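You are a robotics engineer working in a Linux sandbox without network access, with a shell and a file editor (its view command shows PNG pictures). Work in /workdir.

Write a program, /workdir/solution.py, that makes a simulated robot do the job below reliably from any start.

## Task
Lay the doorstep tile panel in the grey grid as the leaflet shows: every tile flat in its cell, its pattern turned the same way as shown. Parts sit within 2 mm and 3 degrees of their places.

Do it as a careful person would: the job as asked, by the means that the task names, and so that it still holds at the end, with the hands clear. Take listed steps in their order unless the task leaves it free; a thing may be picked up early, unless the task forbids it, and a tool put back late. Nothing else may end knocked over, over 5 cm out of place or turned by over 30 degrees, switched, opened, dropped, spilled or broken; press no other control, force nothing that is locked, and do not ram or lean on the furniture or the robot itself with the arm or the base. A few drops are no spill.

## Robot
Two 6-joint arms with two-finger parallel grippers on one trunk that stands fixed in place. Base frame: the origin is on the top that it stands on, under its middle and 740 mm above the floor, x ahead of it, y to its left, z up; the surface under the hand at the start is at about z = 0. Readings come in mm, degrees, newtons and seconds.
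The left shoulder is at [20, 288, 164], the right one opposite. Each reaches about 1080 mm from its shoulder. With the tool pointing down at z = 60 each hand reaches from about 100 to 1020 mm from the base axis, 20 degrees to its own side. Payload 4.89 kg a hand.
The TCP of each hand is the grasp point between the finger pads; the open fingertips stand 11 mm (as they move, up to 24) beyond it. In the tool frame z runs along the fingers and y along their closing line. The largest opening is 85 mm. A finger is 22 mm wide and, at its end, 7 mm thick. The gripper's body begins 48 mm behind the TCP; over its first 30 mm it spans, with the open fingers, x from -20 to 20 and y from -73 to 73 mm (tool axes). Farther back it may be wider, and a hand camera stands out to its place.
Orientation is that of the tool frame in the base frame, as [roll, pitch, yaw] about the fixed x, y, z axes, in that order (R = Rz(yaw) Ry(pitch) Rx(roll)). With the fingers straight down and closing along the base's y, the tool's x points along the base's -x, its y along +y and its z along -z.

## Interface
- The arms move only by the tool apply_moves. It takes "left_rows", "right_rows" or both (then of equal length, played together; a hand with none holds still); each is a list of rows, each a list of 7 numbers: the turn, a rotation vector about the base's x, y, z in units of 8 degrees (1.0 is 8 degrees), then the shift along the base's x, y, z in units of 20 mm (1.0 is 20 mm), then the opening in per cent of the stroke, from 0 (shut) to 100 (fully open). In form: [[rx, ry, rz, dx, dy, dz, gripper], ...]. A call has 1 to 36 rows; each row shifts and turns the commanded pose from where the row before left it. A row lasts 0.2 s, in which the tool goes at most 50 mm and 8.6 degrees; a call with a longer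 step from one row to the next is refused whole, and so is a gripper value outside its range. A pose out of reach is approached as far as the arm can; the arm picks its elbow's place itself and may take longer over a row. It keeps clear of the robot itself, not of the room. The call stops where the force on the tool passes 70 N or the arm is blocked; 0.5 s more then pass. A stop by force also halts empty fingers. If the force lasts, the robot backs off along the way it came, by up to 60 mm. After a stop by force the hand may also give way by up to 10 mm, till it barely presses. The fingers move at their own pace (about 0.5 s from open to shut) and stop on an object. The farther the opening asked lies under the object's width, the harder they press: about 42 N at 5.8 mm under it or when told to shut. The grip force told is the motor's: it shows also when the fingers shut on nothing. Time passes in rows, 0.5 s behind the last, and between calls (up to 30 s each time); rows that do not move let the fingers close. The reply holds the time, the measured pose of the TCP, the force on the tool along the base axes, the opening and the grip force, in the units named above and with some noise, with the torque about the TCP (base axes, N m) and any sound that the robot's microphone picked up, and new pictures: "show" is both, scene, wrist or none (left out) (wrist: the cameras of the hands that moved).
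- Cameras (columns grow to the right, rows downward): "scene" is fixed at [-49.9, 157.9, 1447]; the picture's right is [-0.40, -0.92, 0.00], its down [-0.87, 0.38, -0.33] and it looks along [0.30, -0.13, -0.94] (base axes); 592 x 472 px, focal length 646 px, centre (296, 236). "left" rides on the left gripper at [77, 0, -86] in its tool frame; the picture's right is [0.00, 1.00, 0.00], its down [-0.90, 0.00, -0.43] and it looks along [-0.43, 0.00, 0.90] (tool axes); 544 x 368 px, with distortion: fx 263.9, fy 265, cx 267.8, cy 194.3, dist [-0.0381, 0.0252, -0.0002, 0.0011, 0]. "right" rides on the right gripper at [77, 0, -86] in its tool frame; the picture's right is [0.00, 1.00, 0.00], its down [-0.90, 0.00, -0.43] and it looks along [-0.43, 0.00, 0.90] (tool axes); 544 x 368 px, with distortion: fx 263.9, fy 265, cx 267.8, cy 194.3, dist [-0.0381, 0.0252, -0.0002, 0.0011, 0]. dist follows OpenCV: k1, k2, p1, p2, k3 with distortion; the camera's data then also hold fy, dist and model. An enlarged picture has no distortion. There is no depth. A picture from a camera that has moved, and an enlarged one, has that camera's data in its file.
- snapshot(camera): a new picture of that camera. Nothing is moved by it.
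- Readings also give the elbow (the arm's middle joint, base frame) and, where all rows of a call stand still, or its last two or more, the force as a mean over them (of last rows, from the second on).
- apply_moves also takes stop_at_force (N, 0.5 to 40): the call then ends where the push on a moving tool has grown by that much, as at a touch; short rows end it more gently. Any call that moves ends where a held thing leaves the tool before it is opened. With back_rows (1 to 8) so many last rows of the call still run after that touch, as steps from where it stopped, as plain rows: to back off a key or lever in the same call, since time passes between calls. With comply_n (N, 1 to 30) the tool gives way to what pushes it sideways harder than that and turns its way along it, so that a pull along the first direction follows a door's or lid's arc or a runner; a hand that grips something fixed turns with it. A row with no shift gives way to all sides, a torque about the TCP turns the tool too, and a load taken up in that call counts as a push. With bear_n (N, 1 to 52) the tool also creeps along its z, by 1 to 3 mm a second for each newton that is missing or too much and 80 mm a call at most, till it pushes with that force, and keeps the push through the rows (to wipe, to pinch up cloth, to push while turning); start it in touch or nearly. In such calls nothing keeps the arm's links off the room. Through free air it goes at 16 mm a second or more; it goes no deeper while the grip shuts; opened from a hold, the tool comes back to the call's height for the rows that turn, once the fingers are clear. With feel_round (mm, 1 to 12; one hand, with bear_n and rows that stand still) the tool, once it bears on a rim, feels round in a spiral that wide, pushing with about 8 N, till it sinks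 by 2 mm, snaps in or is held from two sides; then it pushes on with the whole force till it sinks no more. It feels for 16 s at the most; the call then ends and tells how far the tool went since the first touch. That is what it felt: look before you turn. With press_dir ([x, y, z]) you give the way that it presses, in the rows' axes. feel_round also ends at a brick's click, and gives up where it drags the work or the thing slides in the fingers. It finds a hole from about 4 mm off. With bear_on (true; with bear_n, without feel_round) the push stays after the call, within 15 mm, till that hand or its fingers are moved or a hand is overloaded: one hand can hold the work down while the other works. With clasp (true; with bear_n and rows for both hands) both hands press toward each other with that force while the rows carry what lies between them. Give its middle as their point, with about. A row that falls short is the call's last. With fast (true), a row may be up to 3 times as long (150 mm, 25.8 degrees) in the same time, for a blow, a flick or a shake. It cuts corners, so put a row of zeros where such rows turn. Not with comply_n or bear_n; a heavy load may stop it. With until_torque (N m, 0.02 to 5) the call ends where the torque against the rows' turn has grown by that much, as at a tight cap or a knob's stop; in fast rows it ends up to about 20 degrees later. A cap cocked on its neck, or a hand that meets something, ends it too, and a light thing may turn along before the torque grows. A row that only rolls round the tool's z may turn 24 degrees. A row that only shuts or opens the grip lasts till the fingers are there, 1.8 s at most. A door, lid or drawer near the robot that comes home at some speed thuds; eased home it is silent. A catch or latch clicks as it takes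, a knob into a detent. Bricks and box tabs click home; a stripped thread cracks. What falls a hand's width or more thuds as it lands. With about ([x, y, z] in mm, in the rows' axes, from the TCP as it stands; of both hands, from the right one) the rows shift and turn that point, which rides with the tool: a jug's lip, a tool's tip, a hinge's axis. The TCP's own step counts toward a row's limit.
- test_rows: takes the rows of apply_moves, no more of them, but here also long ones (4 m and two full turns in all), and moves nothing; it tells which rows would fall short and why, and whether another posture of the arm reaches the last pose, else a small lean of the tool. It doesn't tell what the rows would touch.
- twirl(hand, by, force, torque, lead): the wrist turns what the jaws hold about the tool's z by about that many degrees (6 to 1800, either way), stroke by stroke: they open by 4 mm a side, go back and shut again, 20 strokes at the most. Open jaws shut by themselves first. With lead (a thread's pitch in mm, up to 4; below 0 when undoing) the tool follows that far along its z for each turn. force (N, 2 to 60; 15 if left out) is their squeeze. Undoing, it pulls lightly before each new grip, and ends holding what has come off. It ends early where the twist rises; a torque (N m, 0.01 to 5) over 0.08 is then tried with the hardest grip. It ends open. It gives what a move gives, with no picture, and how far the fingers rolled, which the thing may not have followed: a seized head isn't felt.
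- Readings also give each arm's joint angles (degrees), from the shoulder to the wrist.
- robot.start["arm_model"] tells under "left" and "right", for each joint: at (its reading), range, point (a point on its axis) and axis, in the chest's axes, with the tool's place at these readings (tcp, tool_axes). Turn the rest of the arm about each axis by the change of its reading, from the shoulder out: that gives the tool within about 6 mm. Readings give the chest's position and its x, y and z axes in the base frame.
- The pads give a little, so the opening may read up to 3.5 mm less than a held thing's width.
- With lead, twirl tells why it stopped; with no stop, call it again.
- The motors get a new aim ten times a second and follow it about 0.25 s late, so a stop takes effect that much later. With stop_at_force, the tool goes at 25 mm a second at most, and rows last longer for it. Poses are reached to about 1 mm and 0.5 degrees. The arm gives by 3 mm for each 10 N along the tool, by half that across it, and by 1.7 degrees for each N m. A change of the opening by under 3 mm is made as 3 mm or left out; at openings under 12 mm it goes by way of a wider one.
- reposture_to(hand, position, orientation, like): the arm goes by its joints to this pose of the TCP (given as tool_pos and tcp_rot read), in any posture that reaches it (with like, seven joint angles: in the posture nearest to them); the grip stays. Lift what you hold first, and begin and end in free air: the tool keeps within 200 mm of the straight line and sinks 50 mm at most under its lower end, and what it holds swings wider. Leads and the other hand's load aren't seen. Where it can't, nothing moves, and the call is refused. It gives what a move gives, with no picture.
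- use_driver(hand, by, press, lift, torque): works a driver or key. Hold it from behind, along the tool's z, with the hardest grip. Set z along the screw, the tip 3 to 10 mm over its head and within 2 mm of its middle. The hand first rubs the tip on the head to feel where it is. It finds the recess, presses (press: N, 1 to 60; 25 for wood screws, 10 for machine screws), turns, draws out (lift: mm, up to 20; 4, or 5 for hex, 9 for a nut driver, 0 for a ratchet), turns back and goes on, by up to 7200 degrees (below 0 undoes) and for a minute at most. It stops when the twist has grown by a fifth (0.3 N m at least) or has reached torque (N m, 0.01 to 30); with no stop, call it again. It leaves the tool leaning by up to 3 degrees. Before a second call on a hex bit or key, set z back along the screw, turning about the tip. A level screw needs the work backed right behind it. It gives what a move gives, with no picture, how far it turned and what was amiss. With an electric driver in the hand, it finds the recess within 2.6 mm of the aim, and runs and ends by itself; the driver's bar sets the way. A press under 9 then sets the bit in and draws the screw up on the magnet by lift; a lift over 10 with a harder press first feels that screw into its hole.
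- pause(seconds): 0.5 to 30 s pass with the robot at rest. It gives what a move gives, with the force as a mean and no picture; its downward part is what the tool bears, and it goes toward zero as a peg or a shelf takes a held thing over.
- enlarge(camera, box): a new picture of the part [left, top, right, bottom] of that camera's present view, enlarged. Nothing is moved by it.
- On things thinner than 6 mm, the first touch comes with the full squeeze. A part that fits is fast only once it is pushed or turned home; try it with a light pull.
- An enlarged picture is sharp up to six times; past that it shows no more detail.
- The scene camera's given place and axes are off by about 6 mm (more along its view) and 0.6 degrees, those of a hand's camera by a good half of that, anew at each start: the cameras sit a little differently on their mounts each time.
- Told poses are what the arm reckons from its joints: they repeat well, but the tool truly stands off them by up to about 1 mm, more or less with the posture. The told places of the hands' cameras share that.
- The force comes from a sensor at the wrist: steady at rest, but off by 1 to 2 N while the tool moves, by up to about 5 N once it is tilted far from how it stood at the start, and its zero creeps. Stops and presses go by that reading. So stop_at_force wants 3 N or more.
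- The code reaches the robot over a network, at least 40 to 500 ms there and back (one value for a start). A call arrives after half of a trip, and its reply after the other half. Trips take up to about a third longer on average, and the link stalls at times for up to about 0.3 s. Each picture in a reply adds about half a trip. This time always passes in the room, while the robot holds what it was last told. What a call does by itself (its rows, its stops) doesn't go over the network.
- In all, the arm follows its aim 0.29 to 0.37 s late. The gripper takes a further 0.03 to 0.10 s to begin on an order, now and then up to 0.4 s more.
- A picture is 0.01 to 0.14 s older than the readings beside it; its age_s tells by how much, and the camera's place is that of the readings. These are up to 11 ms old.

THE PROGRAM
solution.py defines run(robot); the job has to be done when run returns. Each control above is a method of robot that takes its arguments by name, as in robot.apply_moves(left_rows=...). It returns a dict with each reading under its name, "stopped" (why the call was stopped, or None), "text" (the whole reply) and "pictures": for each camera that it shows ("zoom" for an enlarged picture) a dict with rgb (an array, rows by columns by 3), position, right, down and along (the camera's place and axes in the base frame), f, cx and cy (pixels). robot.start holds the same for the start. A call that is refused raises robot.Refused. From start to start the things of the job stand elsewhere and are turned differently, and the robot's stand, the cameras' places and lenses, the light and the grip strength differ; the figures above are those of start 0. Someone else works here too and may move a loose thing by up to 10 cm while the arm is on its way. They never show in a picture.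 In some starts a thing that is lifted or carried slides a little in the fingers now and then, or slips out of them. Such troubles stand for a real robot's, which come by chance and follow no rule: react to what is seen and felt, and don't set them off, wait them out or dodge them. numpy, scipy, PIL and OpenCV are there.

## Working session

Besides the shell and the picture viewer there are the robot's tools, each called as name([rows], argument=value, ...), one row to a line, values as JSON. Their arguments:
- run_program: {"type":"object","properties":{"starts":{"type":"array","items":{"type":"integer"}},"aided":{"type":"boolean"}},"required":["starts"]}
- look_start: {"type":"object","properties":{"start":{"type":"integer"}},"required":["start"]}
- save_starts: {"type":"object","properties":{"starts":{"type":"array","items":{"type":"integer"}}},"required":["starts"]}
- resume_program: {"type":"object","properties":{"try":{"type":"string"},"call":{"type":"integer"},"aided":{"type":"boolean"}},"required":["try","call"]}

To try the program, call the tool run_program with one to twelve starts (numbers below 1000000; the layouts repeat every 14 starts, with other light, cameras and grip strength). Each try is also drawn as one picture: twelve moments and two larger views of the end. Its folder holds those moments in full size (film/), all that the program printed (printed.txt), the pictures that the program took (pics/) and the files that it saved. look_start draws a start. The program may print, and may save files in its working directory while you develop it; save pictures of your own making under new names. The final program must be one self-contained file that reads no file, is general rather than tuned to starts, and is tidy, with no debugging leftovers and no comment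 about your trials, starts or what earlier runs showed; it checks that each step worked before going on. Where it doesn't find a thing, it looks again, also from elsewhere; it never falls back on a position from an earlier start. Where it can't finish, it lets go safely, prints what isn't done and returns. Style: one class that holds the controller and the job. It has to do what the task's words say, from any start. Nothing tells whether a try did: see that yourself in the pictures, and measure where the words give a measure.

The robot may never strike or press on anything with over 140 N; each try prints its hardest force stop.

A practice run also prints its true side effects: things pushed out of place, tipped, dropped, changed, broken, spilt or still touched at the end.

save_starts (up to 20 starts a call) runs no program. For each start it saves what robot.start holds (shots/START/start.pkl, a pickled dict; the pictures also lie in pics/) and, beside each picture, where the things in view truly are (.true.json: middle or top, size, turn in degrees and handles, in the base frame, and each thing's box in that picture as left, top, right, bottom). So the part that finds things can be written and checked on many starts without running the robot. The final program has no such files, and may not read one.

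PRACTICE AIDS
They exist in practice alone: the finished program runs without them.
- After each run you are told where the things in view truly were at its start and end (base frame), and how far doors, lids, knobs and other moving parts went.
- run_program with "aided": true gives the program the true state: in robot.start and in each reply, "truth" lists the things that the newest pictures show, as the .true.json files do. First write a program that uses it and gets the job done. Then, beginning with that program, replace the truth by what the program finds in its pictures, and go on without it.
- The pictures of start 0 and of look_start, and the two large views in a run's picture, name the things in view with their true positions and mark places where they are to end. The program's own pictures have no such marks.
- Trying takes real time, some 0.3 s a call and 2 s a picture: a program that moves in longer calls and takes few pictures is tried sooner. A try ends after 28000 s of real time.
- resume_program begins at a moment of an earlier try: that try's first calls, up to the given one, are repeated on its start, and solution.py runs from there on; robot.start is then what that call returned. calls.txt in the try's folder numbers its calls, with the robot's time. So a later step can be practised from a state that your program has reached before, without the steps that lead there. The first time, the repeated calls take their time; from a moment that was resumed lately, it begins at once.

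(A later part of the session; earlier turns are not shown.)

View /tmp/a.png

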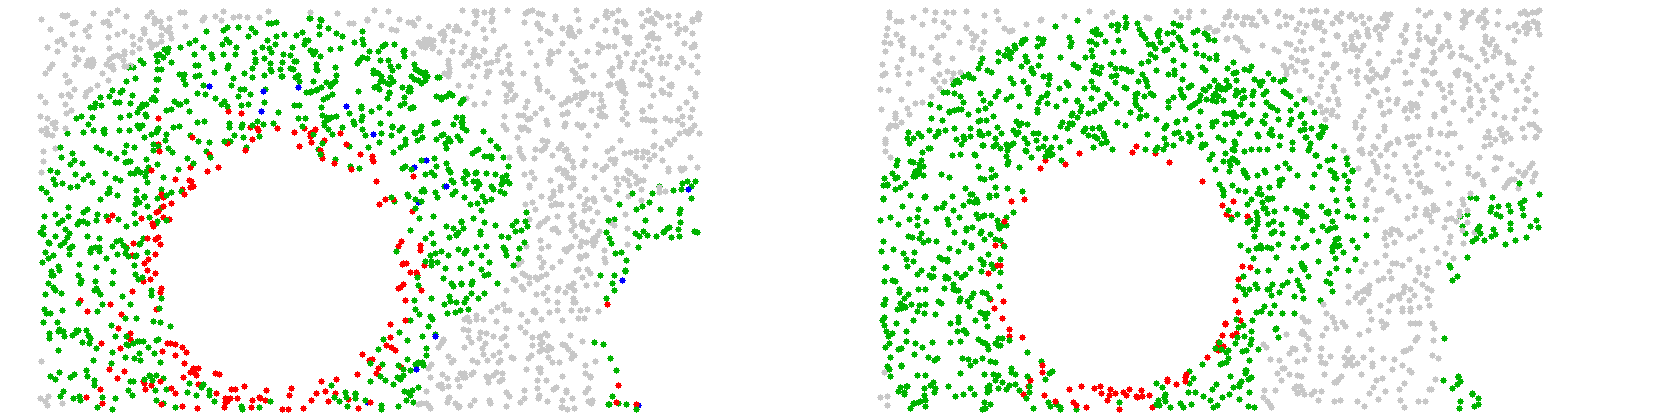

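```bash
cd /workdir && ls -la . dev runs && cat dev/p1_const.py dev/p2_geo.py dev/p3_arm.py
```

```text
.:
total 40
drwxr-xr-x  7 agent agent  4096 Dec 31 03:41 .
drwxr-xr-x 22 root  root   4096 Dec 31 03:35 ..
drwxr-xr-x  2 agent agent  4096 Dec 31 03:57 dev
drwxr-xr-x  2 agent agent  4096 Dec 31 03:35 pics
drwxr-xr-x  7 agent agent  4096 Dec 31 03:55 runs
drwxr-xr-x 16 agent agent  4096 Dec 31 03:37 shots
-rw-r--r--  1 agent agent 10573 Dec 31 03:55 solution.py
drwxr-xr-x  3 agent agent  4096 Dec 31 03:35 start0

dev:
total 48
drwxr-xr-x 2 agent agent 4096 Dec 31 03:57 .
drwxr-xr-x 7 agent agent 4096 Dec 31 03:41 ..
-rw-r--r-- 1 agent agent 1340 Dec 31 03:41 e2.py
-rw-r--r-- 1 agent agent 1753 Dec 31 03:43 e3.py
-rw-r--r-- 1 agent agent 1250 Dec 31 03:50 e4.py
-rw-r--r-- 1 agent agent 5012 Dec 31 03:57 e5.py
-rw-r--r-- 1 agent agent 1238 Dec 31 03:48 geo0.py
-rw-r--r-- 1 agent agent 1457 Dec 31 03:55 p1_const.py
-rw-r--r-- 1 agent agent 2373 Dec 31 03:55 p2_geo.py
-rw-r--r-- 1 agent agent 3452 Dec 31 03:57 p3_arm.py
-rw-r--r-- 1 agent agent 1732 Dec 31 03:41 xlib.py

runs:
total 28
drwxr-xr-x 7 agent agent 4096 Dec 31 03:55 .
drwxr-xr-x 7 agent agent 4096 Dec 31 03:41 ..
drwxr-xr-x 4 agent agent 4096 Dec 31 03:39 002_start13
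drwxr-xr-x 4 agent agent 4096 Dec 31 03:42 003_start13
drwxr-xr-x 4 agent agent 4096 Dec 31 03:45 004_start13
drwxr-xr-x 4 agent agent 4096 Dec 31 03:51 005_start13
drwxr-xr-x 4 agent agent 4096 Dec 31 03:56 006_start13
"""Lays the doorstep tile panel in its grey grid, step by step as on the leaflet.

The hand cameras find the grid, the leaflet and the tiles. The tiles end 3 mm
apart, so each is held by the top few millimetres of its sides, measured in the
hand, lowered into the mouth of its cell, let go and then inspected.
Lengths are in mm, angles in degrees, poses are 4 x 4 matrices.
"""
import itertools
from types import SimpleNamespace

import cv2
import numpy as np
from scipy.ndimage import gaussian_filter1d
from scipy.optimize import least_squares
from scipy.spatial.transform import Rotation

# ---------------------------------------------------------------- the robot
SIDE = {"left": 1, "right": -1}
OTHER = {"left": "right", "right": "left"}
UPPER_ARM, FOREARM, WRIST_LINK, WRIST_TO_TCP = 425.0, 392.0, 100.0, 242.0
UPPER_ARM_OFFSET, FOREARM_OFFSET, WRIST_OFFSET = 138.0, 7.0, 134.0
STROKE = 85.0
FINGERS_DOWN = np.diag([-1.0, 1.0, -1.0, 1.0])

# Balls (x, y, z, radius) that wrap the camera post between the arms.
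POST_BALLS = np.array(
    [(0, 0, 12, 52), (0, 0, 50, 45), (-220, 0, 920, 140)]
    + [(-0.27 * rise, 0, 100 + rise, 22) for rise in range(0, 750, 25)], float)
POST_BAR_CENTRE, POST_BAR_HALF = (-20, 0, 91), (96, 29, 12)

# ---------------------------------------------------------------- the things
THICKNESS = 12.0
RIB_TOP, RIB_HEIGHT = 11.0, 5.0
FRAME_HALF = (121.2, 93.4)
LEAFLET_WIDTH, LEAFLET_LENGTH, LEAFLET_LEAN = 420.0, 297.0, 30.0


def pose(x=0.0, y=0.0, z=0.0, yaw=0.0, pitch=0.0, roll=0.0):
    matrix = np.eye(4)
    matrix[:3, :3] = Rotation.from_euler("xyz", [roll, pitch, yaw], degrees=True).as_matrix()
    matrix[:3, 3] = x, y, z
    return matrix


def tool_pose(x, y, z, yaw=0.0, lean=0.0):
    """The tool pointing down, leaning about the line on which the fingers close."""
    return pose(x, y, z, yaw, lean) @ FINGERS_DOWN


def place(matrix, points):
    return np.asarray(points, float) @ matrix[:3, :3].T + matrix[:3, 3]


def raised(matrix, by):
    return pose(z=by) @ matrix


def wrap(angle, period=360.0):
    return (angle + period / 2) % period - period / 2


def heading(matrix):
    """The turn about the vertical, read from the y axis, which stays level."""
    return np.degrees(np.arctan2(-matrix[0, 1], matrix[1, 1]))


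def turn_between(start, end):
    return Rotation.from_matrix(end[:3, :3] @ start[:3, :3].T).as_rotvec(degrees=True)


def finger_reach(opening):
    """How far the fingertips stand beyond the TCP; they swing on a link."""
    return np.sqrt(57.05 ** 2 - (opening / 2 - 5) ** 2) - 32.7


def hand_balls(opening):
    """Balls (x, y, z, radius) in the tool frame that wrap gripper, camera and wrist."""
    tip, knuckle = finger_reach(opening), 42 + 0.15 * opening
    finger = [(opening / 2 + 4, tip - 10, 11), (opening / 2 + 7, tip - 28, 13),
              (opening / 2 + 13, -22, 18), (knuckle, -48, 19), (knuckle, -74, 19)]
    balls = [(0, side * y, z, radius) for y, z, radius in finger for side in (1, -1)]
    balls += [(0, 0, -68, 30), (82, 0, -92, 21), (55, 0, -105, 10), (-46, 0, -95, 25)]
    balls += [(0, 0, z, 42) for z in range(-105, -270, -32)]
    return np.array(balls, float)


def ball_gaps(balls, others):
    """For each pose, the least gap between its balls and the others."""
    a, b = balls[..., :3], others[..., :3]
    squared = ((a ** 2).sum(-1)[..., :, None] + (b ** 2).sum(-1)[..., None, :]
               - 2 * a @ np.swapaxes(b, -1, -2))
    gaps = np.sqrt(np.maximum(squared, 0)) - balls[..., :, None, 3] - others[..., None, :, 3]
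    return gaps.min((-1, -2))


def box_gaps(balls, box, half):
    """For each pose, the least gap between its balls and a box."""
    outside = np.abs(place(np.linalg.inv(box), balls[..., :3])) - half
    return (np.linalg.norm(np.maximum(outside, 0), axis=-1) - balls[..., 3]).min(-1)

    # ------------------------------------------------------------ arm model
    def posture(self, hand, poses, opening=STROKE):
        """Joint angles and wrapping balls of an arm (elbow up) for each tool pose."""
        side, base = SIDE[hand], self.base[hand]
        poses = np.asarray(poses).reshape(-1, 4, 4)
        up = np.array([0.0, 0.0, 1.0])
        along = poses[:, :3, 2]
        centre = poses[:, :3, 3] - WRIST_TO_TCP * along - base
        radius = np.hypot(centre[:, 0], centre[:, 1])
        swing = np.arctan2(centre[:, 1], centre[:, 0]) + side * np.arcsin(
            np.minimum(WRIST_OFFSET / radius, 1))
        ahead = np.stack([np.cos(swing), np.sin(swing), 0 * swing], -1)
        inward = -side * np.cross(up, ahead)
        link = -side * np.cross(along, inward)
        link /= np.linalg.norm(link, axis=-1, keepdims=True)
        wrist = centre - WRIST_LINK * link
        out, high = (wrist * ahead).sum(-1), wrist[:, 2]
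        bend = (out ** 2 + high ** 2 - UPPER_ARM ** 2 - FOREARM ** 2) / (2 * UPPER_ARM * FOREARM)
        elbow = np.arccos(np.clip(bend, -1, 1))
        shoulder = np.arctan2(out, high) - np.arctan2(
            FOREARM * np.sin(elbow), UPPER_ARM + FOREARM * np.cos(elbow))
        joints = np.degrees(np.stack([
            -side * swing, shoulder, elbow,
            shoulder + elbow + np.arctan2(link[:, 2], (link * ahead).sum(-1)),
            np.arccos(np.clip((along * inward).sum(-1), -1, 1)),
            -side * np.arctan2((link * poses[:, :3, 1]).sum(-1), -(link * poses[:, :3, 0]).sum(-1)),
        ], -1))
        low, top = self.joint_range[hand].T
        valid = ((joints > low + 3) & (joints < top - 3)).all(-1)
        valid &= (radius > WRIST_OFFSET + 15) & (joints[:, 2] > 14) & (abs(joints[:, 4] - 90) < 70)

        def chain(start, end, count, size):
            points = base + np.stack([start + t * (end - start) for t in np.linspace(0, 1, count)], 1)
            return np.concatenate([points, np.full((len(poses), count, 1), float(size))], -1)

        knee = UPPER_ARM * (np.sin(shoulder)[:, None] * ahead + np.cos(shoulder)[:, None] * up)
        wrist_root = wrist - (WRIST_OFFSET - FOREARM_OFFSET) * inward
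        local = hand_balls(opening)
        tool = np.einsum("nij,bj->nbi", poses[:, :3, :3], local[:, :3]) + poses[:, None, :3, 3]
        return SimpleNamespace(
            joints=joints, valid=valid,
            shoulder=chain(40 * inward, 158 * inward, 4, 61),
            upper=chain(UPPER_ARM_OFFSET * inward, UPPER_ARM_OFFSET * inward + knee, 11, 52),
            elbow=chain(knee + 20 * inward, knee + 147 * inward, 4, 58),
            forearm=chain(knee + FOREARM_OFFSET * inward, wrist_root - 20 * inward, 10, 43),
            wrist=np.concatenate([chain(wrist_root, wrist - 35 * inward, 3, 42),
                                  chain(wrist - 10 * link, wrist + 62 * link, 3, 42)], 1),
            hand=np.concatenate([tool, np.broadcast_to(local[:, 3:], (*tool.shape[:2], 1))], -1))

    def pedestal(self, hand):
        x, y, _ = self.base[hand]
        return np.array([(x, y, 5, 76), (x, y, 50, 68), (x, y, 100, 62), (x, y, 140, 62), (x, y, 180, 61)])

    def arm_balls(self, hand, tool=None):
        arm = self.posture(hand, self.tool(hand) if tool is None else tool)
        links = (arm.shoulder, arm.upper, arm.elbow, arm.forearm, arm.wrist, arm.hand)
        return np.concatenate([self.pedestal(hand)] + [link[0] for link in links])
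```

```bash
cd /workdir && cat dev/xlib.py dev/geo0.py && cat /tmp/feas.py && cat shots/13/pics/*scene*.true.json | head -c 3000; ls shots/13 shots/13/pics
```

```text
import numpy as np, pickle, time
from scipy.spatial.transform import Rotation as Rot
DOWN=Rot.from_euler('xyz',[180,0,180],degrees=True)
def ori(yaw=0,tilt=0,roll=0):
    return Rot.from_euler('z',yaw,degrees=True)*Rot.from_euler('y',tilt,degrees=True)*Rot.from_euler('x',roll,degrees=True)*DOWN
class X:
    def __init__(s,robot):
        s.robot=robot; s.r=robot.start; s.g={'left':100,'right':100}; s.out={}
    def pose(s,h):
        return np.array(s.r[h+'_tool_pos']),Rot.from_euler('xyz',s.r[h+'_tcp_rot'],degrees=True)
    def rows(s,h,p,R,step=40,still=0):
        p0,R0=s.pose(h)
        rv=np.degrees((R*R0.inv()).as_rotvec());d=np.array(p)-p0
        n=int(max(np.linalg.norm(d)/step,np.linalg.norm(rv)/8))+1
        return [list(rv/n/8)+list(d/n/20)+[s.g[h]]]*n+[[0]*6+[s.g[h]]]*still
    def do(s,h,rows,**k):
        s.r=s.robot.apply_moves(**{h+'_rows':rows},**k); return s.r
    def go(s,h,p,R,step=40,still=0,**k):
        return s.do(h,s.rows(h,p,R,step,still),**k)
    def rel(s,h,d=(0,0,0),rv=(0,0,0),n=1,still=0,**k):
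        return s.do(h,[list(np.array(rv)/8/n)+list(np.array(d)/20/n)+[s.g[h]]]*n+[[0]*6+[s.g[h]]]*still,**k)
    def grip(s,h,w):
        s.g[h]=min(100,w/0.85); return s.rel(h,still=2)
    def say(s,h,tag=''):
        r=s.r;print(tag,r['time_s'],r[h+'_tool_pos'],r[h+'_tcp_rot'],'F',r[h+'_force'],'w',r[h+'_grip_width'],r[h+'_grip_force'],r['stopped'])
    def snap(s,name,cam,box=None):
        r=s.robot.snapshot(camera=cam) if box is None else s.robot.enlarge(camera=cam,box=box)
        p=dict(list(r['pictures'].values())[0]); p['read']={k:v for k,v in s.r.items() if k!='pictures'}; p['cam']=cam
        s.out[name]=p; return p
    def save(s): pickle.dump(s.out,open('out.pkl','wb'))
import numpy as np, cv2
from scipy.spatial.transform import Rotation as Rot
class V:
    def __init__(s,p,delta=np.zeros(6)):
        s.rgb=p['rgb'].astype(np.float32)
        R=np.array([p['right'],p['down'],p['along']]).T
        u,_,vt=np.linalg.svd(R);s.R0=u@vt;s.p0=np.array(p['position'],float)
        s.f=np.array([p['f'],p.get('fy',p['f'])]);s.c=np.array([p['cx'],p['cy']]);s.dist=p.get('dist')
        s.set(delta)
    def set(s,d):
        s.p=s.p0+s.R0@d[:3];s.R=s.R0@Rot.from_rotvec(np.radians(d[3:6])).as_matrix()
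    def proj(s,P):
        q=(P-s.p)@s.R;x=q[...,0]/q[...,2];y=q[...,1]/q[...,2]
        if s.dist is not None:
            k1,k2,p1,p2,k3=s.dist;r2=x*x+y*y;k=1+r2*(k1+r2*(k2+r2*k3))
            x,y=x*k+2*p1*x*y+p2*(r2+2*x*x),y*k+p1*(r2+2*y*y)+2*p2*x*y
        return np.stack([x,y],-1)*s.f+s.c
    def sample(s,P,off=0.5):
        uv=(s.proj(P)-off).astype(np.float32)
        return cv2.remap(s.rgb,uv[...,0],uv[...,1],cv2.INTER_CUBIC,borderValue=(np.nan,)*3)
    def rect(s,c,yaw,z,hu,hv,res):
        u,v=np.meshgrid(np.arange(-hu,hu+1e-6,res),np.arange(-hv,hv+1e-6,res))
        a=np.radians(yaw);P=np.stack([c[0]+u*np.cos(a)-v*np.sin(a),c[1]+u*np.sin(a)+v*np.cos(a),0*u+z],-1)
        return s.sample(P)
import pickle,numpy as np,sys
sys.path.insert(0,'/tmp')
from m5 import *
st=pickle.load(open('shots/13/start.pkl','rb'));t=T(st)
def park(h,a):
    s=SIDE[h];b=t.base[h];e=np.array([np.cos(np.radians(a)),s*np.sin(np.radians(a))]);m=np.array([e[1],-e[0]])*s
    c=b[:2]+400*e+134*m;return tool_pose(c[0],c[1],330,s*a)
def clear(h,P,w,other):
    a=t.posture(h,P,w);far=np.concatenate([a.wrist,a.hand],1);allb=np.concatenate([a.shoulder,a.upper,a.elbow,a.forearm,far],1)
    g=np.min([ball_gaps(far,t.pedestal(h))-42,ball_gaps(far,a.shoulder)-26,ball_gaps(far,a.upper)-42,ball_gaps(a.hand,a.forearm)-24,ball_gaps(allb,POST_BALLS)-8,box_gaps(allb,pose(*POST_BAR_CENTRE),POST_BAR_HALF)-8,ball_gaps(allb,other)-42,(a.hand[:,4:,2]-a.hand[:,4:,3]).min(1)-15],0)
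    return np.where(a.valid,g,-99)
import cv2
img=np.full((420,3*560,3),255,np.uint8)
rng=np.random.default_rng(0)
others={(h,a):t.arm_balls(OTHER[h],park(OTHER[h],a)) for h in SIDE for a in (45,100,150,-30)}
for ki,(axes,w) in enumerate([((0,180),40),((0,90,180,270),54)]):
  bad=0;n=0
  for i in range(2500):
    x,y=rng.uniform(-80,320),rng.uniform(0,660);yaw=rng.uniform(0,360)
    if np.hypot(x-60,y-420)<118 or np.hypot(x,y)<92:continue
    col=(0,0,255);n+=1
    for leans,parks,c in [((0,),(45,),(200,200,200)),((15,30,45,55),(45,),(0,180,0)),((0,15,30,45,55,-15,-30),(45,100,150,-30),(255,0,0))]:
        P=np.array([tool_pose(x,y,4+23*np.cos(np.radians(l))+11*abs(np.sin(np.radians(l))),yaw+a,l) for a in axes for l in leans])
        for p,l in zip(P,[l for a in axes for l in leans]): p[:2,3]-=(p[:3,2]*23)[:2]
        if max(clear(h,P,w,others[h,a]).max() for h in SIDE for a in parks)>0: col=c;break
    bad+=col==(0,0,255)
    cv2.circle(img,(int(ki*840+700-y),int(330-x)),3,col,-1)
  print(bad,n)
cv2.imwrite('/tmp/a.png',img)
{"time_s": 0.0, "things": [{"name": "flower tile", "centre": [479.0, -54.0, 6.0], "size": [56.0, 56.0, 12.0], "yaw": 160.0, "tilt": 0, "foot_top_z": [0.0, 12.0], "box": [348, 170, 381, 202]}, {"name": "black triangle tile", "centre": [45.0, 144.0, 6.0], "size": [36.0, 36.0, 12.0], "yaw": -160.0, "tilt": 0, "foot_top_z": [0.0, 12.0], "box": [277, 388, 294, 413]}, {"name": "black triangle tile", "centre": [221.0, 242.0, 6.0], "size": [36.0, 36.0, 12.0], "yaw": 149.0, "tilt": 0, "foot_top_z": [0.0, 12.0], "box": [217, 308, 241, 324]}, {"name": "black triangle tile", "centre": [303.0, -150.0, 6.0], "size": [36.0, 36.0, 12.0], "yaw": -160.0, "tilt": 0, "foot_top_z": [0.0, 12.0], "box": [415, 251, 431, 273]}, {"name": "black triangle tile", "centre": [114.0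, 12.0, 6.0], "size": [36.0, 36.0, 12.0], "yaw": -30.0, "tilt": 0, "foot_top_z": [0.0, 12.0], "box": [336, 347, 360, 365]}, {"name": "red oblong tile", "centre": [291.0, 312.0, 6.0], "size": [81.0, 39.0, 12.0], "yaw": -6.0, "tilt": 0, "foot_top_z": [0.0, 12.0], "box": [182, 260, 206, 301]}, {"name": "green oblong tile", "centre": [577.0, -269.0, 6.0], "size": [81.0, 39.0, 12.0], "yaw": 80.0, "tilt": 0, "foot_top_z": [0.0, 12.0], "box": [439, 129, 477, 151]}, {"name": "red oblong tile", "centre": [318.0, -285.0, 6.0], "size": [81.0, 39.0, 12.0], "yaw": -179.0, "tilt": 0, "foot_top_z": [0.0, 12.0], "box": [470, 232, 497, 272]}, {"name": "green oblong tile", "centre": [128.0, 100.0, 6.0], "size": [81.0, 39.0, 12.0], "yaw": -134.0, "tilt": 0, "foot_top_z": [0.0, 12.0], "box": [281, 334, 325, 377]}, {"name": "blue fan tile", "centre": [253.0, 563.0, 6.0], "size": [39.0, 39.0, 12.0], "yaw": -74.0, "tilt": 0, "foot_top_z": [0.0, 12.0], "box": [56, 293, 81, 318]}, {"name": "blue fan tile", "centre": [546.0, 395.0, 6.0], "size": [39.0, 39.0, 12.0], "yaw": -115.0, "tilt": 0, "foot_top_z": [0.0, 12.0], "box": [143, 156, 168, 179]}, {"name": "blue fan tile", "centre": [111.0, -124.0, 6.0], "size": [39.0, 39.0, 12.0], "yaw": 164.0, "tilt": 0, "foot_top_z": [0.0, 12.0], "box": [406, 345, 430, 370]}, {"name": "blue fan tile", "centre": [338.0, 488.0, 6.0], "size": [39.0, 39.0, 12.0], "yaw": -148.0, "tilt": 0, "foot_top_z": [0.0, 12.0], "box": [94, 249, 121, 275]}, {"name": "sawtooth border tile", "centre": [198.0, -356.0, 6.0], "size": [25.0, 165.0, 12.0], "yaw": 160.0, "tilt": 0, "foot_top_z": [0.0, 12.0], "box": [485, 289, 548, 319]}, {"name": "sawtooth border tile", "centre": [256.0, 410.0, 6.0], "size": [25.0, 165.0, 12.0], "yaw": -107.0, "tilt": 0, "foot_top_z": [0.0, 12.0], "box":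 [125, 259, 164, 341]}, {"name": "leaflet", "centre": [634.0, 55.0, 133.0], "size": [420.0, 193.0, 265.0], "yaw": -90.0, "tilt": 0, "foot_top_z": [0.0, 265.0], "box": [196, 24, 419, 168]}]}shots/13:
pics
start.pkl

shots/13/pics:
000_left.json
000_left.png
000_left.true.json
000_right.json
000_right.png
000_right.true.json
000_scene.json
000_scene.png
000_scene.true.json
```

```bash
cd /workdir && cat solution.py | tail -90; ls runs/004_start13 runs/004_start13/pics runs/005_start13/pics; cat dev/e3.py dev/e4.py
```

```text
    def snap(s,name,cam,box=None):
        r=s.robot.snapshot(camera=cam) if box is None else s.robot.enlarge(camera=cam,box=box)
        p=dict(list(r['pictures'].values())[0]); p['read']={k:v for k,v in s.r.items() if k!='pictures'}; p['cam']=cam
        s.out[name]=p; return p
    def save(s): pickle.dump(s.out,open('out.pkl','wb'))
class T:
    def __init__(self,start):
        self.base={h:np.array(start['arm_model'][h]['point'][0])+start['chest position'] for h in SIDE}
        self.joint_range={h:np.delete(np.array(start['arm_model'][h]['range']),2,0) for h in SIDE}

    # ------------------------------------------------------------ arm model
    def posture(self, hand, poses, opening=STROKE):
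        """Joint angles and wrapping balls of an arm (elbow up) for each tool pose."""
        side, base = SIDE[hand], self.base[hand]
        poses = np.asarray(poses).reshape(-1, 4, 4)
        up = np.array([0.0, 0.0, 1.0])
        along = poses[:, :3, 2]
        centre = poses[:, :3, 3] - WRIST_TO_TCP * along - base
        radius = np.hypot(centre[:, 0], centre[:, 1])
        swing = np.arctan2(centre[:, 1], centre[:, 0]) + side * np.arcsin(
            np.minimum(WRIST_OFFSET / radius, 1))
        ahead = np.stack([np.cos(swing), np.sin(swing), 0 * swing], -1)
        inward = -side * np.cross(up, ahead)
        link = -side * np.cross(along, inward)
        link /= np.linalg.norm(link, axis=-1, keepdims=True)
        wrist = centre - WRIST_LINK * link
        out, high = (wrist * ahead).sum(-1), wrist[:, 2]
        bend = (out ** 2 + high ** 2 - UPPER_ARM ** 2 - FOREARM ** 2) / (2 * UPPER_ARM * FOREARM)
        elbow = np.arccos(np.clip(bend, -1, 1))
        shoulder = np.arctan2(out, high) - np.arctan2(
            FOREARM * np.sin(elbow), UPPER_ARM + FOREARM * np.cos(elbow))
        joints = np.degrees(np.stack([
            -side * swing, shoulder, elbow,
            shoulder + elbow + np.arctan2(link[:, 2], (link * ahead).sum(-1)),
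            np.arccos(np.clip((along * inward).sum(-1), -1, 1)),
            side * np.arctan2((link * poses[:, :3, 1]).sum(-1), -(link * poses[:, :3, 0]).sum(-1)),
        ], -1))
        low, top = self.joint_range[hand].T
        valid = ((joints > low + 3) & (joints < top - 3)).all(-1)
        valid &= (radius > WRIST_OFFSET + 15) & (joints[:, 2] > 14) & (abs(joints[:, 4] - 90) < 70)

        def chain(start, end, count, size):
            points = base + np.stack([start + t * (end - start) for t in np.linspace(0, 1, count)], 1)
            return np.concatenate([points, np.full((len(poses), count, 1), float(size))], -1)

        knee = UPPER_ARM * (np.sin(shoulder)[:, None] * ahead + np.cos(shoulder)[:, None] * up)
        wrist_root = wrist - (WRIST_OFFSET - FOREARM_OFFSET) * inward
        local = hand_balls(opening)
        tool = np.einsum("nij,bj->nbi", poses[:, :3, :3], local[:, :3]) + poses[:, None, :3, 3]
        return SimpleNamespace(
            joints=joints, valid=valid,
            shoulder=chain(40 * inward, 158 * inward, 4, 61),
            upper=chain(UPPER_ARM_OFFSET * inward, UPPER_ARM_OFFSET * inward + knee, 11, 52),
            elbow=chain(knee + 20 * inward, knee + 147 * inward, 4, 58),
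            forearm=chain(knee + FOREARM_OFFSET * inward, wrist_root - 20 * inward, 10, 43),
            wrist=np.concatenate([chain(wrist_root, wrist - 35 * inward, 3, 42),
                                  chain(wrist - 10 * link, wrist + 62 * link, 3, 42)], 1),
            hand=np.concatenate([tool, np.broadcast_to(local[:, 3:], (*tool.shape[:2], 1))], -1))

    def pedestal(self, hand):
        x, y, _ = self.base[hand]
        return np.array([(x, y, 5, 76), (x, y, 50, 68), (x, y, 100, 62), (x, y, 140, 62), (x, y, 180, 61)])

    def arm_balls(self, hand, tool=None):
        arm = self.posture(hand, self.tool(hand) if tool is None else tool)
        links = (arm.shoulder, arm.upper, arm.elbow, arm.forearm, arm.wrist, arm.hand)
        return np.concatenate([self.pedestal(hand)] + [link[0] for link in links])
def run(robot):
    import re
    x=X(robot);t=T(robot.start);rng=np.random.default_rng(1)
    x.go('right',[440,-610,330],ori(-45));x.go('left',[400,300,330],ori(0));x.go('left',[400,300,200],ori(0))
    h='left';log=[]
    p0,R0=x.pose(h);M0=np.eye(4);M0[:3,:3]=R0.as_matrix();M0[:3,3]=p0
    for i in range(500):
        if i%2:
            a=rng.uniform(-100,100);r=rng.uniform(100,230);c=t.base[h][:2]+r*np.array([np.cos(np.radians(a)),np.sin(np.radians(a))])
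            d=np.array([np.cos(np.radians(a)),np.sin(np.radians(a)),0])
            lean=rng.choice([0,15,30,45]);yaw=a+rng.uniform(-80,80) if lean else rng.uniform(-150,150)
        else:
            a=rng.uniform(-30,100);d=np.array([np.cos(np.radians(a)),np.sin(np.radians(a)),0]);c=d[:2]*rng.uniform(30,90)
            lean=rng.choice([0,0,20]);yaw=rng.uniform(-200,100)
        z=30 if i%2 else rng.choice([30,30,60,100,200])
        G=tool_pose(c[0],c[1],z,yaw,lean);A=G.copy();A[:3,3]+=d*200
        B=tool_pose(A[0,3],A[1,3],200,yaw/2,0)
        rows=[];prev=M0
        for W in (B,A,G):
            rows.append(list(turn_between(prev,W)/8)+list((W[:3,3]-prev[:3,3])/20)+[100]);prev=W
        r=robot.test_rows(left_rows=rows)
        log.append((i%2,G,d,r['text'],lean))
    pickle.dump((log,x.r,robot.start['arm_model']),open('out.pkl','wb'))
runs/004_start13:
calls.txt
film
film.png
out.pkl
pics
printed.txt
solution.py

runs/004_start13/pics:
000_left.json
000_left.png
000_right.json
000_right.png
000_scene.json
000_scene.png
171_left.json
171_left.png
172_zoom.json
172_zoom.png
173_zoom.json
173_zoom.png
174_zoom.json
174_zoom.png
176_zoom.json
176_zoom.png
179_left.json
179_left.png
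180_zoom.json
180_zoom.png
181_zoom.json
181_zoom.png
182_zoom.json
182_zoom.png
183_zoom.json
183_zoom.png
186_left.json
186_left.png
187_zoom.json
187_zoom.png
188_zoom.json
188_zoom.png
189_zoom.json
189_zoom.png
191_zoom.json
191_zoom.png
194_left.json
194_left.png
195_zoom.json
195_zoom.png
196_zoom.json
196_zoom.png
197_zoom.json
197_zoom.png
198_zoom.json
198_zoom.png
201_left.json
201_left.png
202_zoom.json
202_zoom.png
203_zoom.json
203_zoom.png
204_zoom.json
204_zoom.png
205_zoom.json
205_zoom.png
209_left.json
209_left.png
210_zoom.json
210_zoom.png
211_zoom.json
211_zoom.png
212_zoom.json
212_zoom.png
213_zoom.json
213_zoom.png
216_left.json
216_left.png
217_zoom.json
217_zoom.png
218_zoom.json
218_zoom.png
219_zoom.json
219_zoom.png
220_zoom.json
220_zoom.png
224_left.json
224_left.png
225_zoom.json
225_zoom.png
226_zoom.json
226_zoom.png
227_zoom.json
227_zoom.png
228_zoom.json
228_zoom.png

runs/005_start13/pics:
000_left.json
000_left.png
000_right.json
000_right.png
000_scene.json
000_scene.png
005_left.json
005_left.png
006_zoom.json
006_zoom.png
009_left.json
009_left.png
010_zoom.json
010_zoom.png
014_left.json
014_left.png
015_zoom.json
015_zoom.png
019_left.json
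019_left.png
020_zoom.json
020_zoom.png
023_left.json
023_left.png
024_zoom.json
024_zoom.png
028_left.json
028_left.png
029_zoom.json
029_zoom.png
033_left.json
033_left.png
034_zoom.json
034_zoom.png
039_left.json
039_left.png
040_zoom.json
040_zoom.png
043_left.json
043_left.png
044_zoom.json
044_zoom.png
052_left.json
052_left.png
053_zoom.json
053_zoom.png
055_zoom.json
055_zoom.png
058_zoom.json
058_zoom.png
059_scene.json
059_scene.png
def run(robot):
    x=X(robot);h='left'
    rng=np.random.default_rng(0)
    C,CR=x.pose(h)
    log=[]
    def do(rows,tag,**k):
        nonlocal C,CR
        for r in rows:
            C=C+np.array(r[3:6])*20; CR=Rot.from_rotvec(np.radians(np.array(r[:3])*8))*CR
        x.do(h,rows,**k)
        p,R=x.pose(h)
        log.append((tag,np.array(rows),C.copy(),CR.as_matrix(),p,R.as_matrix(),x.r['time_s']))
    do(x.rows(h,[330,100,100],ori()),'init')
    def row(d=(0,0,0),rv=(0,0,0)): return list(np.array(rv)/8)+list(np.array(d)/20)+[100]
    def u(): 
        v=rng.normal(size=3);return v/np.linalg.norm(v)
    for i in range(20): do([row(u()*rng.uniform(3,8))],'one')
    for i in range(20): do([row(u()*rng.uniform(0.1,1.5))],'small')
    for i in range(20): do([row(u()*rng.uniform(3,8)),row(),row(),row()],'still')
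    for i in range(20):
        d=u()*5;do([row(d),row(-d)],'back')
    for i in range(20): do([row(rv=u()*rng.uniform(1.5,4))],'rot')
    for i in range(20): do([row(rv=u()*rng.uniform(0.05,0.8))],'rsmall')
    for i in range(10): do([row((0,0,-0.5*(-1)**i))]*10,'slow')
    for i in range(10): do([row((0,0,-3*(-1)**i))]*5,'mid')
    x.out['log']=log
    # views of the grid
    c=np.array([313,64,8.])
    for n,(yaw,tilt,d) in enumerate([(0,0,200),(0,25,200),(90,0,200),(-90,0,200),(-90,25,200),(90,25,200),(0,-20,200),(-90,-20,200)]):
        R=ori(yaw,tilt); al=R.apply([-0.43,0,0.9]); cam=R.apply([77,0,-86])
        look=R.apply([-0.25,0,0.97])
        p=c-look*d-cam
        x.go(h,[330,100,200],R)
        x.go(h,p,R,still=2);x.say(h,'view')
        x.snap(f'v{n}',h)
        for j,b in enumerate([[130,50,280,150],[265,50,415,150],[130,140,280,240],[265,140,415,240]]):
            x.snap(f'v{n}z{j}',h,b)
    x.save()
def run(robot):
    x=X(robot);h='left'
    def look(h,c,yaw,tilt,d,name,zoom=None,via=True):
        R=ori(yaw,tilt); cam=R.apply([77,0,-86]); look=R.apply([-0.43,0,0.9])
        p=np.array(c)-look*d-cam
        if via: x.go(h,[p[0],p[1],max(p[2],200)],R)
        x.go(h,p,R,still=2);x.say(h,name)
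        x.snap(name,h)
        if zoom: x.snap(name+'z',h,[268-zoom,194-zoom*.68,268+zoom,194+zoom*.68])
    x.go('right',[450,-400,300],ori())
    look(h,[338,488,12],0,25.5,200,'fan',56)
    look(h,[338,488,12],0,-10,200,'fans',56)
    look(h,[256,410,12],120,25.5,260,'saw',110)
    look(h,[291,312,12],0,25.5,200,'red',90)
    look(h,[221,242,12],30,25.5,200,'tri',50)
    look(h,[221,242,12],30,-10,200,'tris',50)
    look(h,[479,-54,12],0,25.5,200,'flower',75)
    x.go(h,[350,100,250],ori(90))
    look(h,[0,0,60],179,-15,450,'post1',120)
    look(h,[0,0,100],-130+360,-25,450,'post2',120)
    x.go(h,[400,200,250],ori(120))
    x.go(h,[400,200,250],ori(0))
    x.go('right',[400,-150,150],ori(0))
    look(h,[400,-150,250],-90,-55,450,'grip1',130)
    x.go('right',[400,-150,150],ori(89),still=2)
    x.snap('grip2z',h,[138,106,398,282])
    x.grip('right',39)
    x.snap('grip3z',h,[138,106,398,282])
    x.snap('scene','scene')
    x.save()
```

View /workdir/start0/pics/000_scene.png

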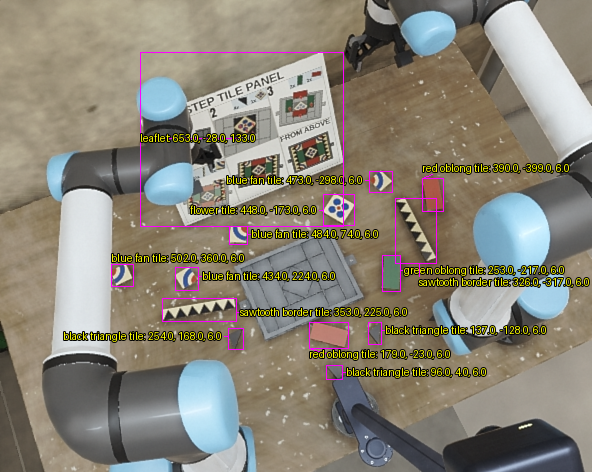

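```bash
cd /workdir && ls runs/002_start13/pics runs/003_start13/pics && python3 -c "
import cv2,numpy as np
a=[cv2.imread(f'runs/004_start13/pics/{n}.png') for n in ['171_left','179_left','216_left','224_left']]
cv2.imwrite('/tmp/a.png',np.vstack([np.hstack(a[:2]),np.hstack(a[2:])]))
"
```

```text
runs/002_start13/pics:
000_left.json
000_left.png
000_right.json
000_right.png
000_scene.json
000_scene.png
001_zoom.json
001_zoom.png
002_zoom.json
002_zoom.png
005_left.json
005_left.png
008_left.json
008_left.png
009_zoom.json
009_zoom.png
011_left.json
011_left.png
012_zoom.json
012_zoom.png
014_left.json
014_left.png

runs/003_start13/pics:
000_left.json
000_left.png
000_right.json
000_right.png
000_scene.json
000_scene.png
```

View /tmp/a.png

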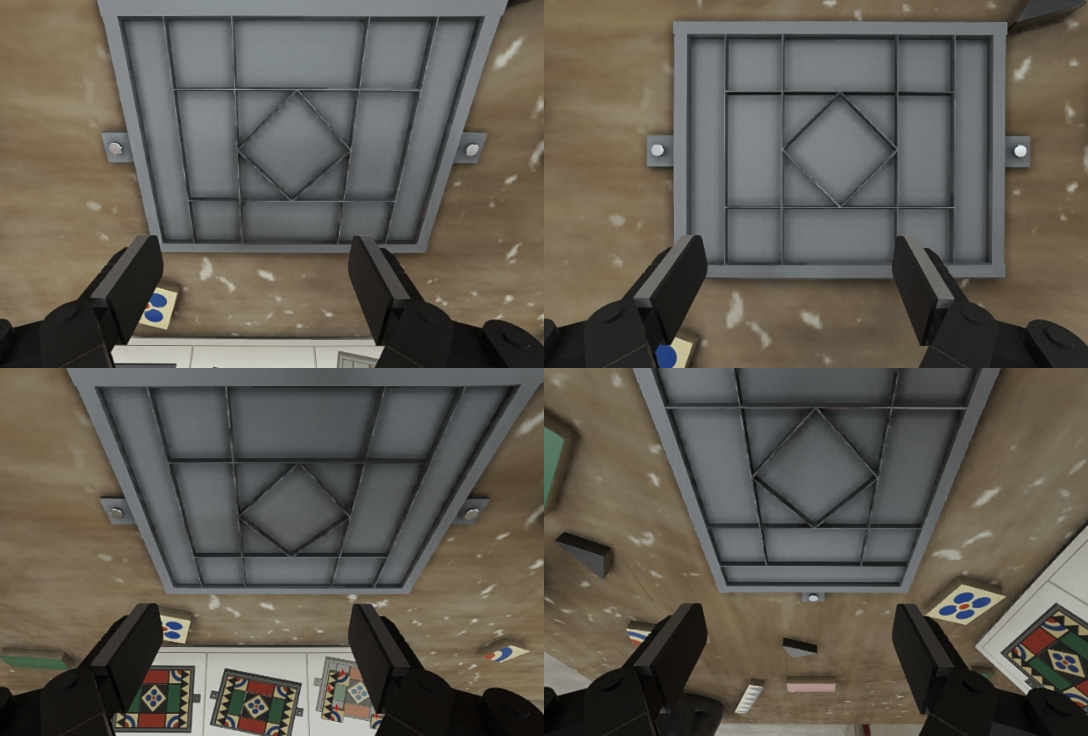

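```bash
cd /workdir && python3 -c "
import cv2,numpy as np
for n in ['001_zoom','002_zoom','009_zoom','012_zoom']: print(cv2.imread(f'runs/002_start13/pics/{n}.png').shape)
a=[cv2.resize(cv2.imread(f'runs/002_start13/pics/{n}.png'),(700,520)) for n in ['001_zoom','002_zoom','009_zoom','012_zoom']]
cv2.imwrite('/tmp/a.png',np.vstack([np.hstack(a[:2]),np.hstack(a[2:])]))
"; cat runs/005_start13/pics/006_zoom.json; cat runs/005_start13/pics/005_left.json
```

```text
(472, 592, 3)
(472, 592, 3)
(371, 544, 3)
(371, 544, 3)
{"position": [337.4, 488.3, 211.2], "right": [0.0038, 1.0, -0.0004], "down": [1.0, -0.0038, 0.0006], "along": [0.0006, -0.0004, -1.0], "f": 1278.8, "cx": 271.1, "cy": 186.9, "age_s": 0.05}{"position": [337.4, 488.3, 211.2], "right": [0.0038, 1.0, -0.0004], "down": [1.0, -0.0038, 0.0006], "along": [0.0006, -0.0004, -1.0], "f": 263.9, "cx": 267.8, "cy": 194.3, "fy": 265.0, "dist": [-0.0381, 0.0252, -0.0002, 0.0011, 0], "model": "radial", "age_s": 0.05}
```

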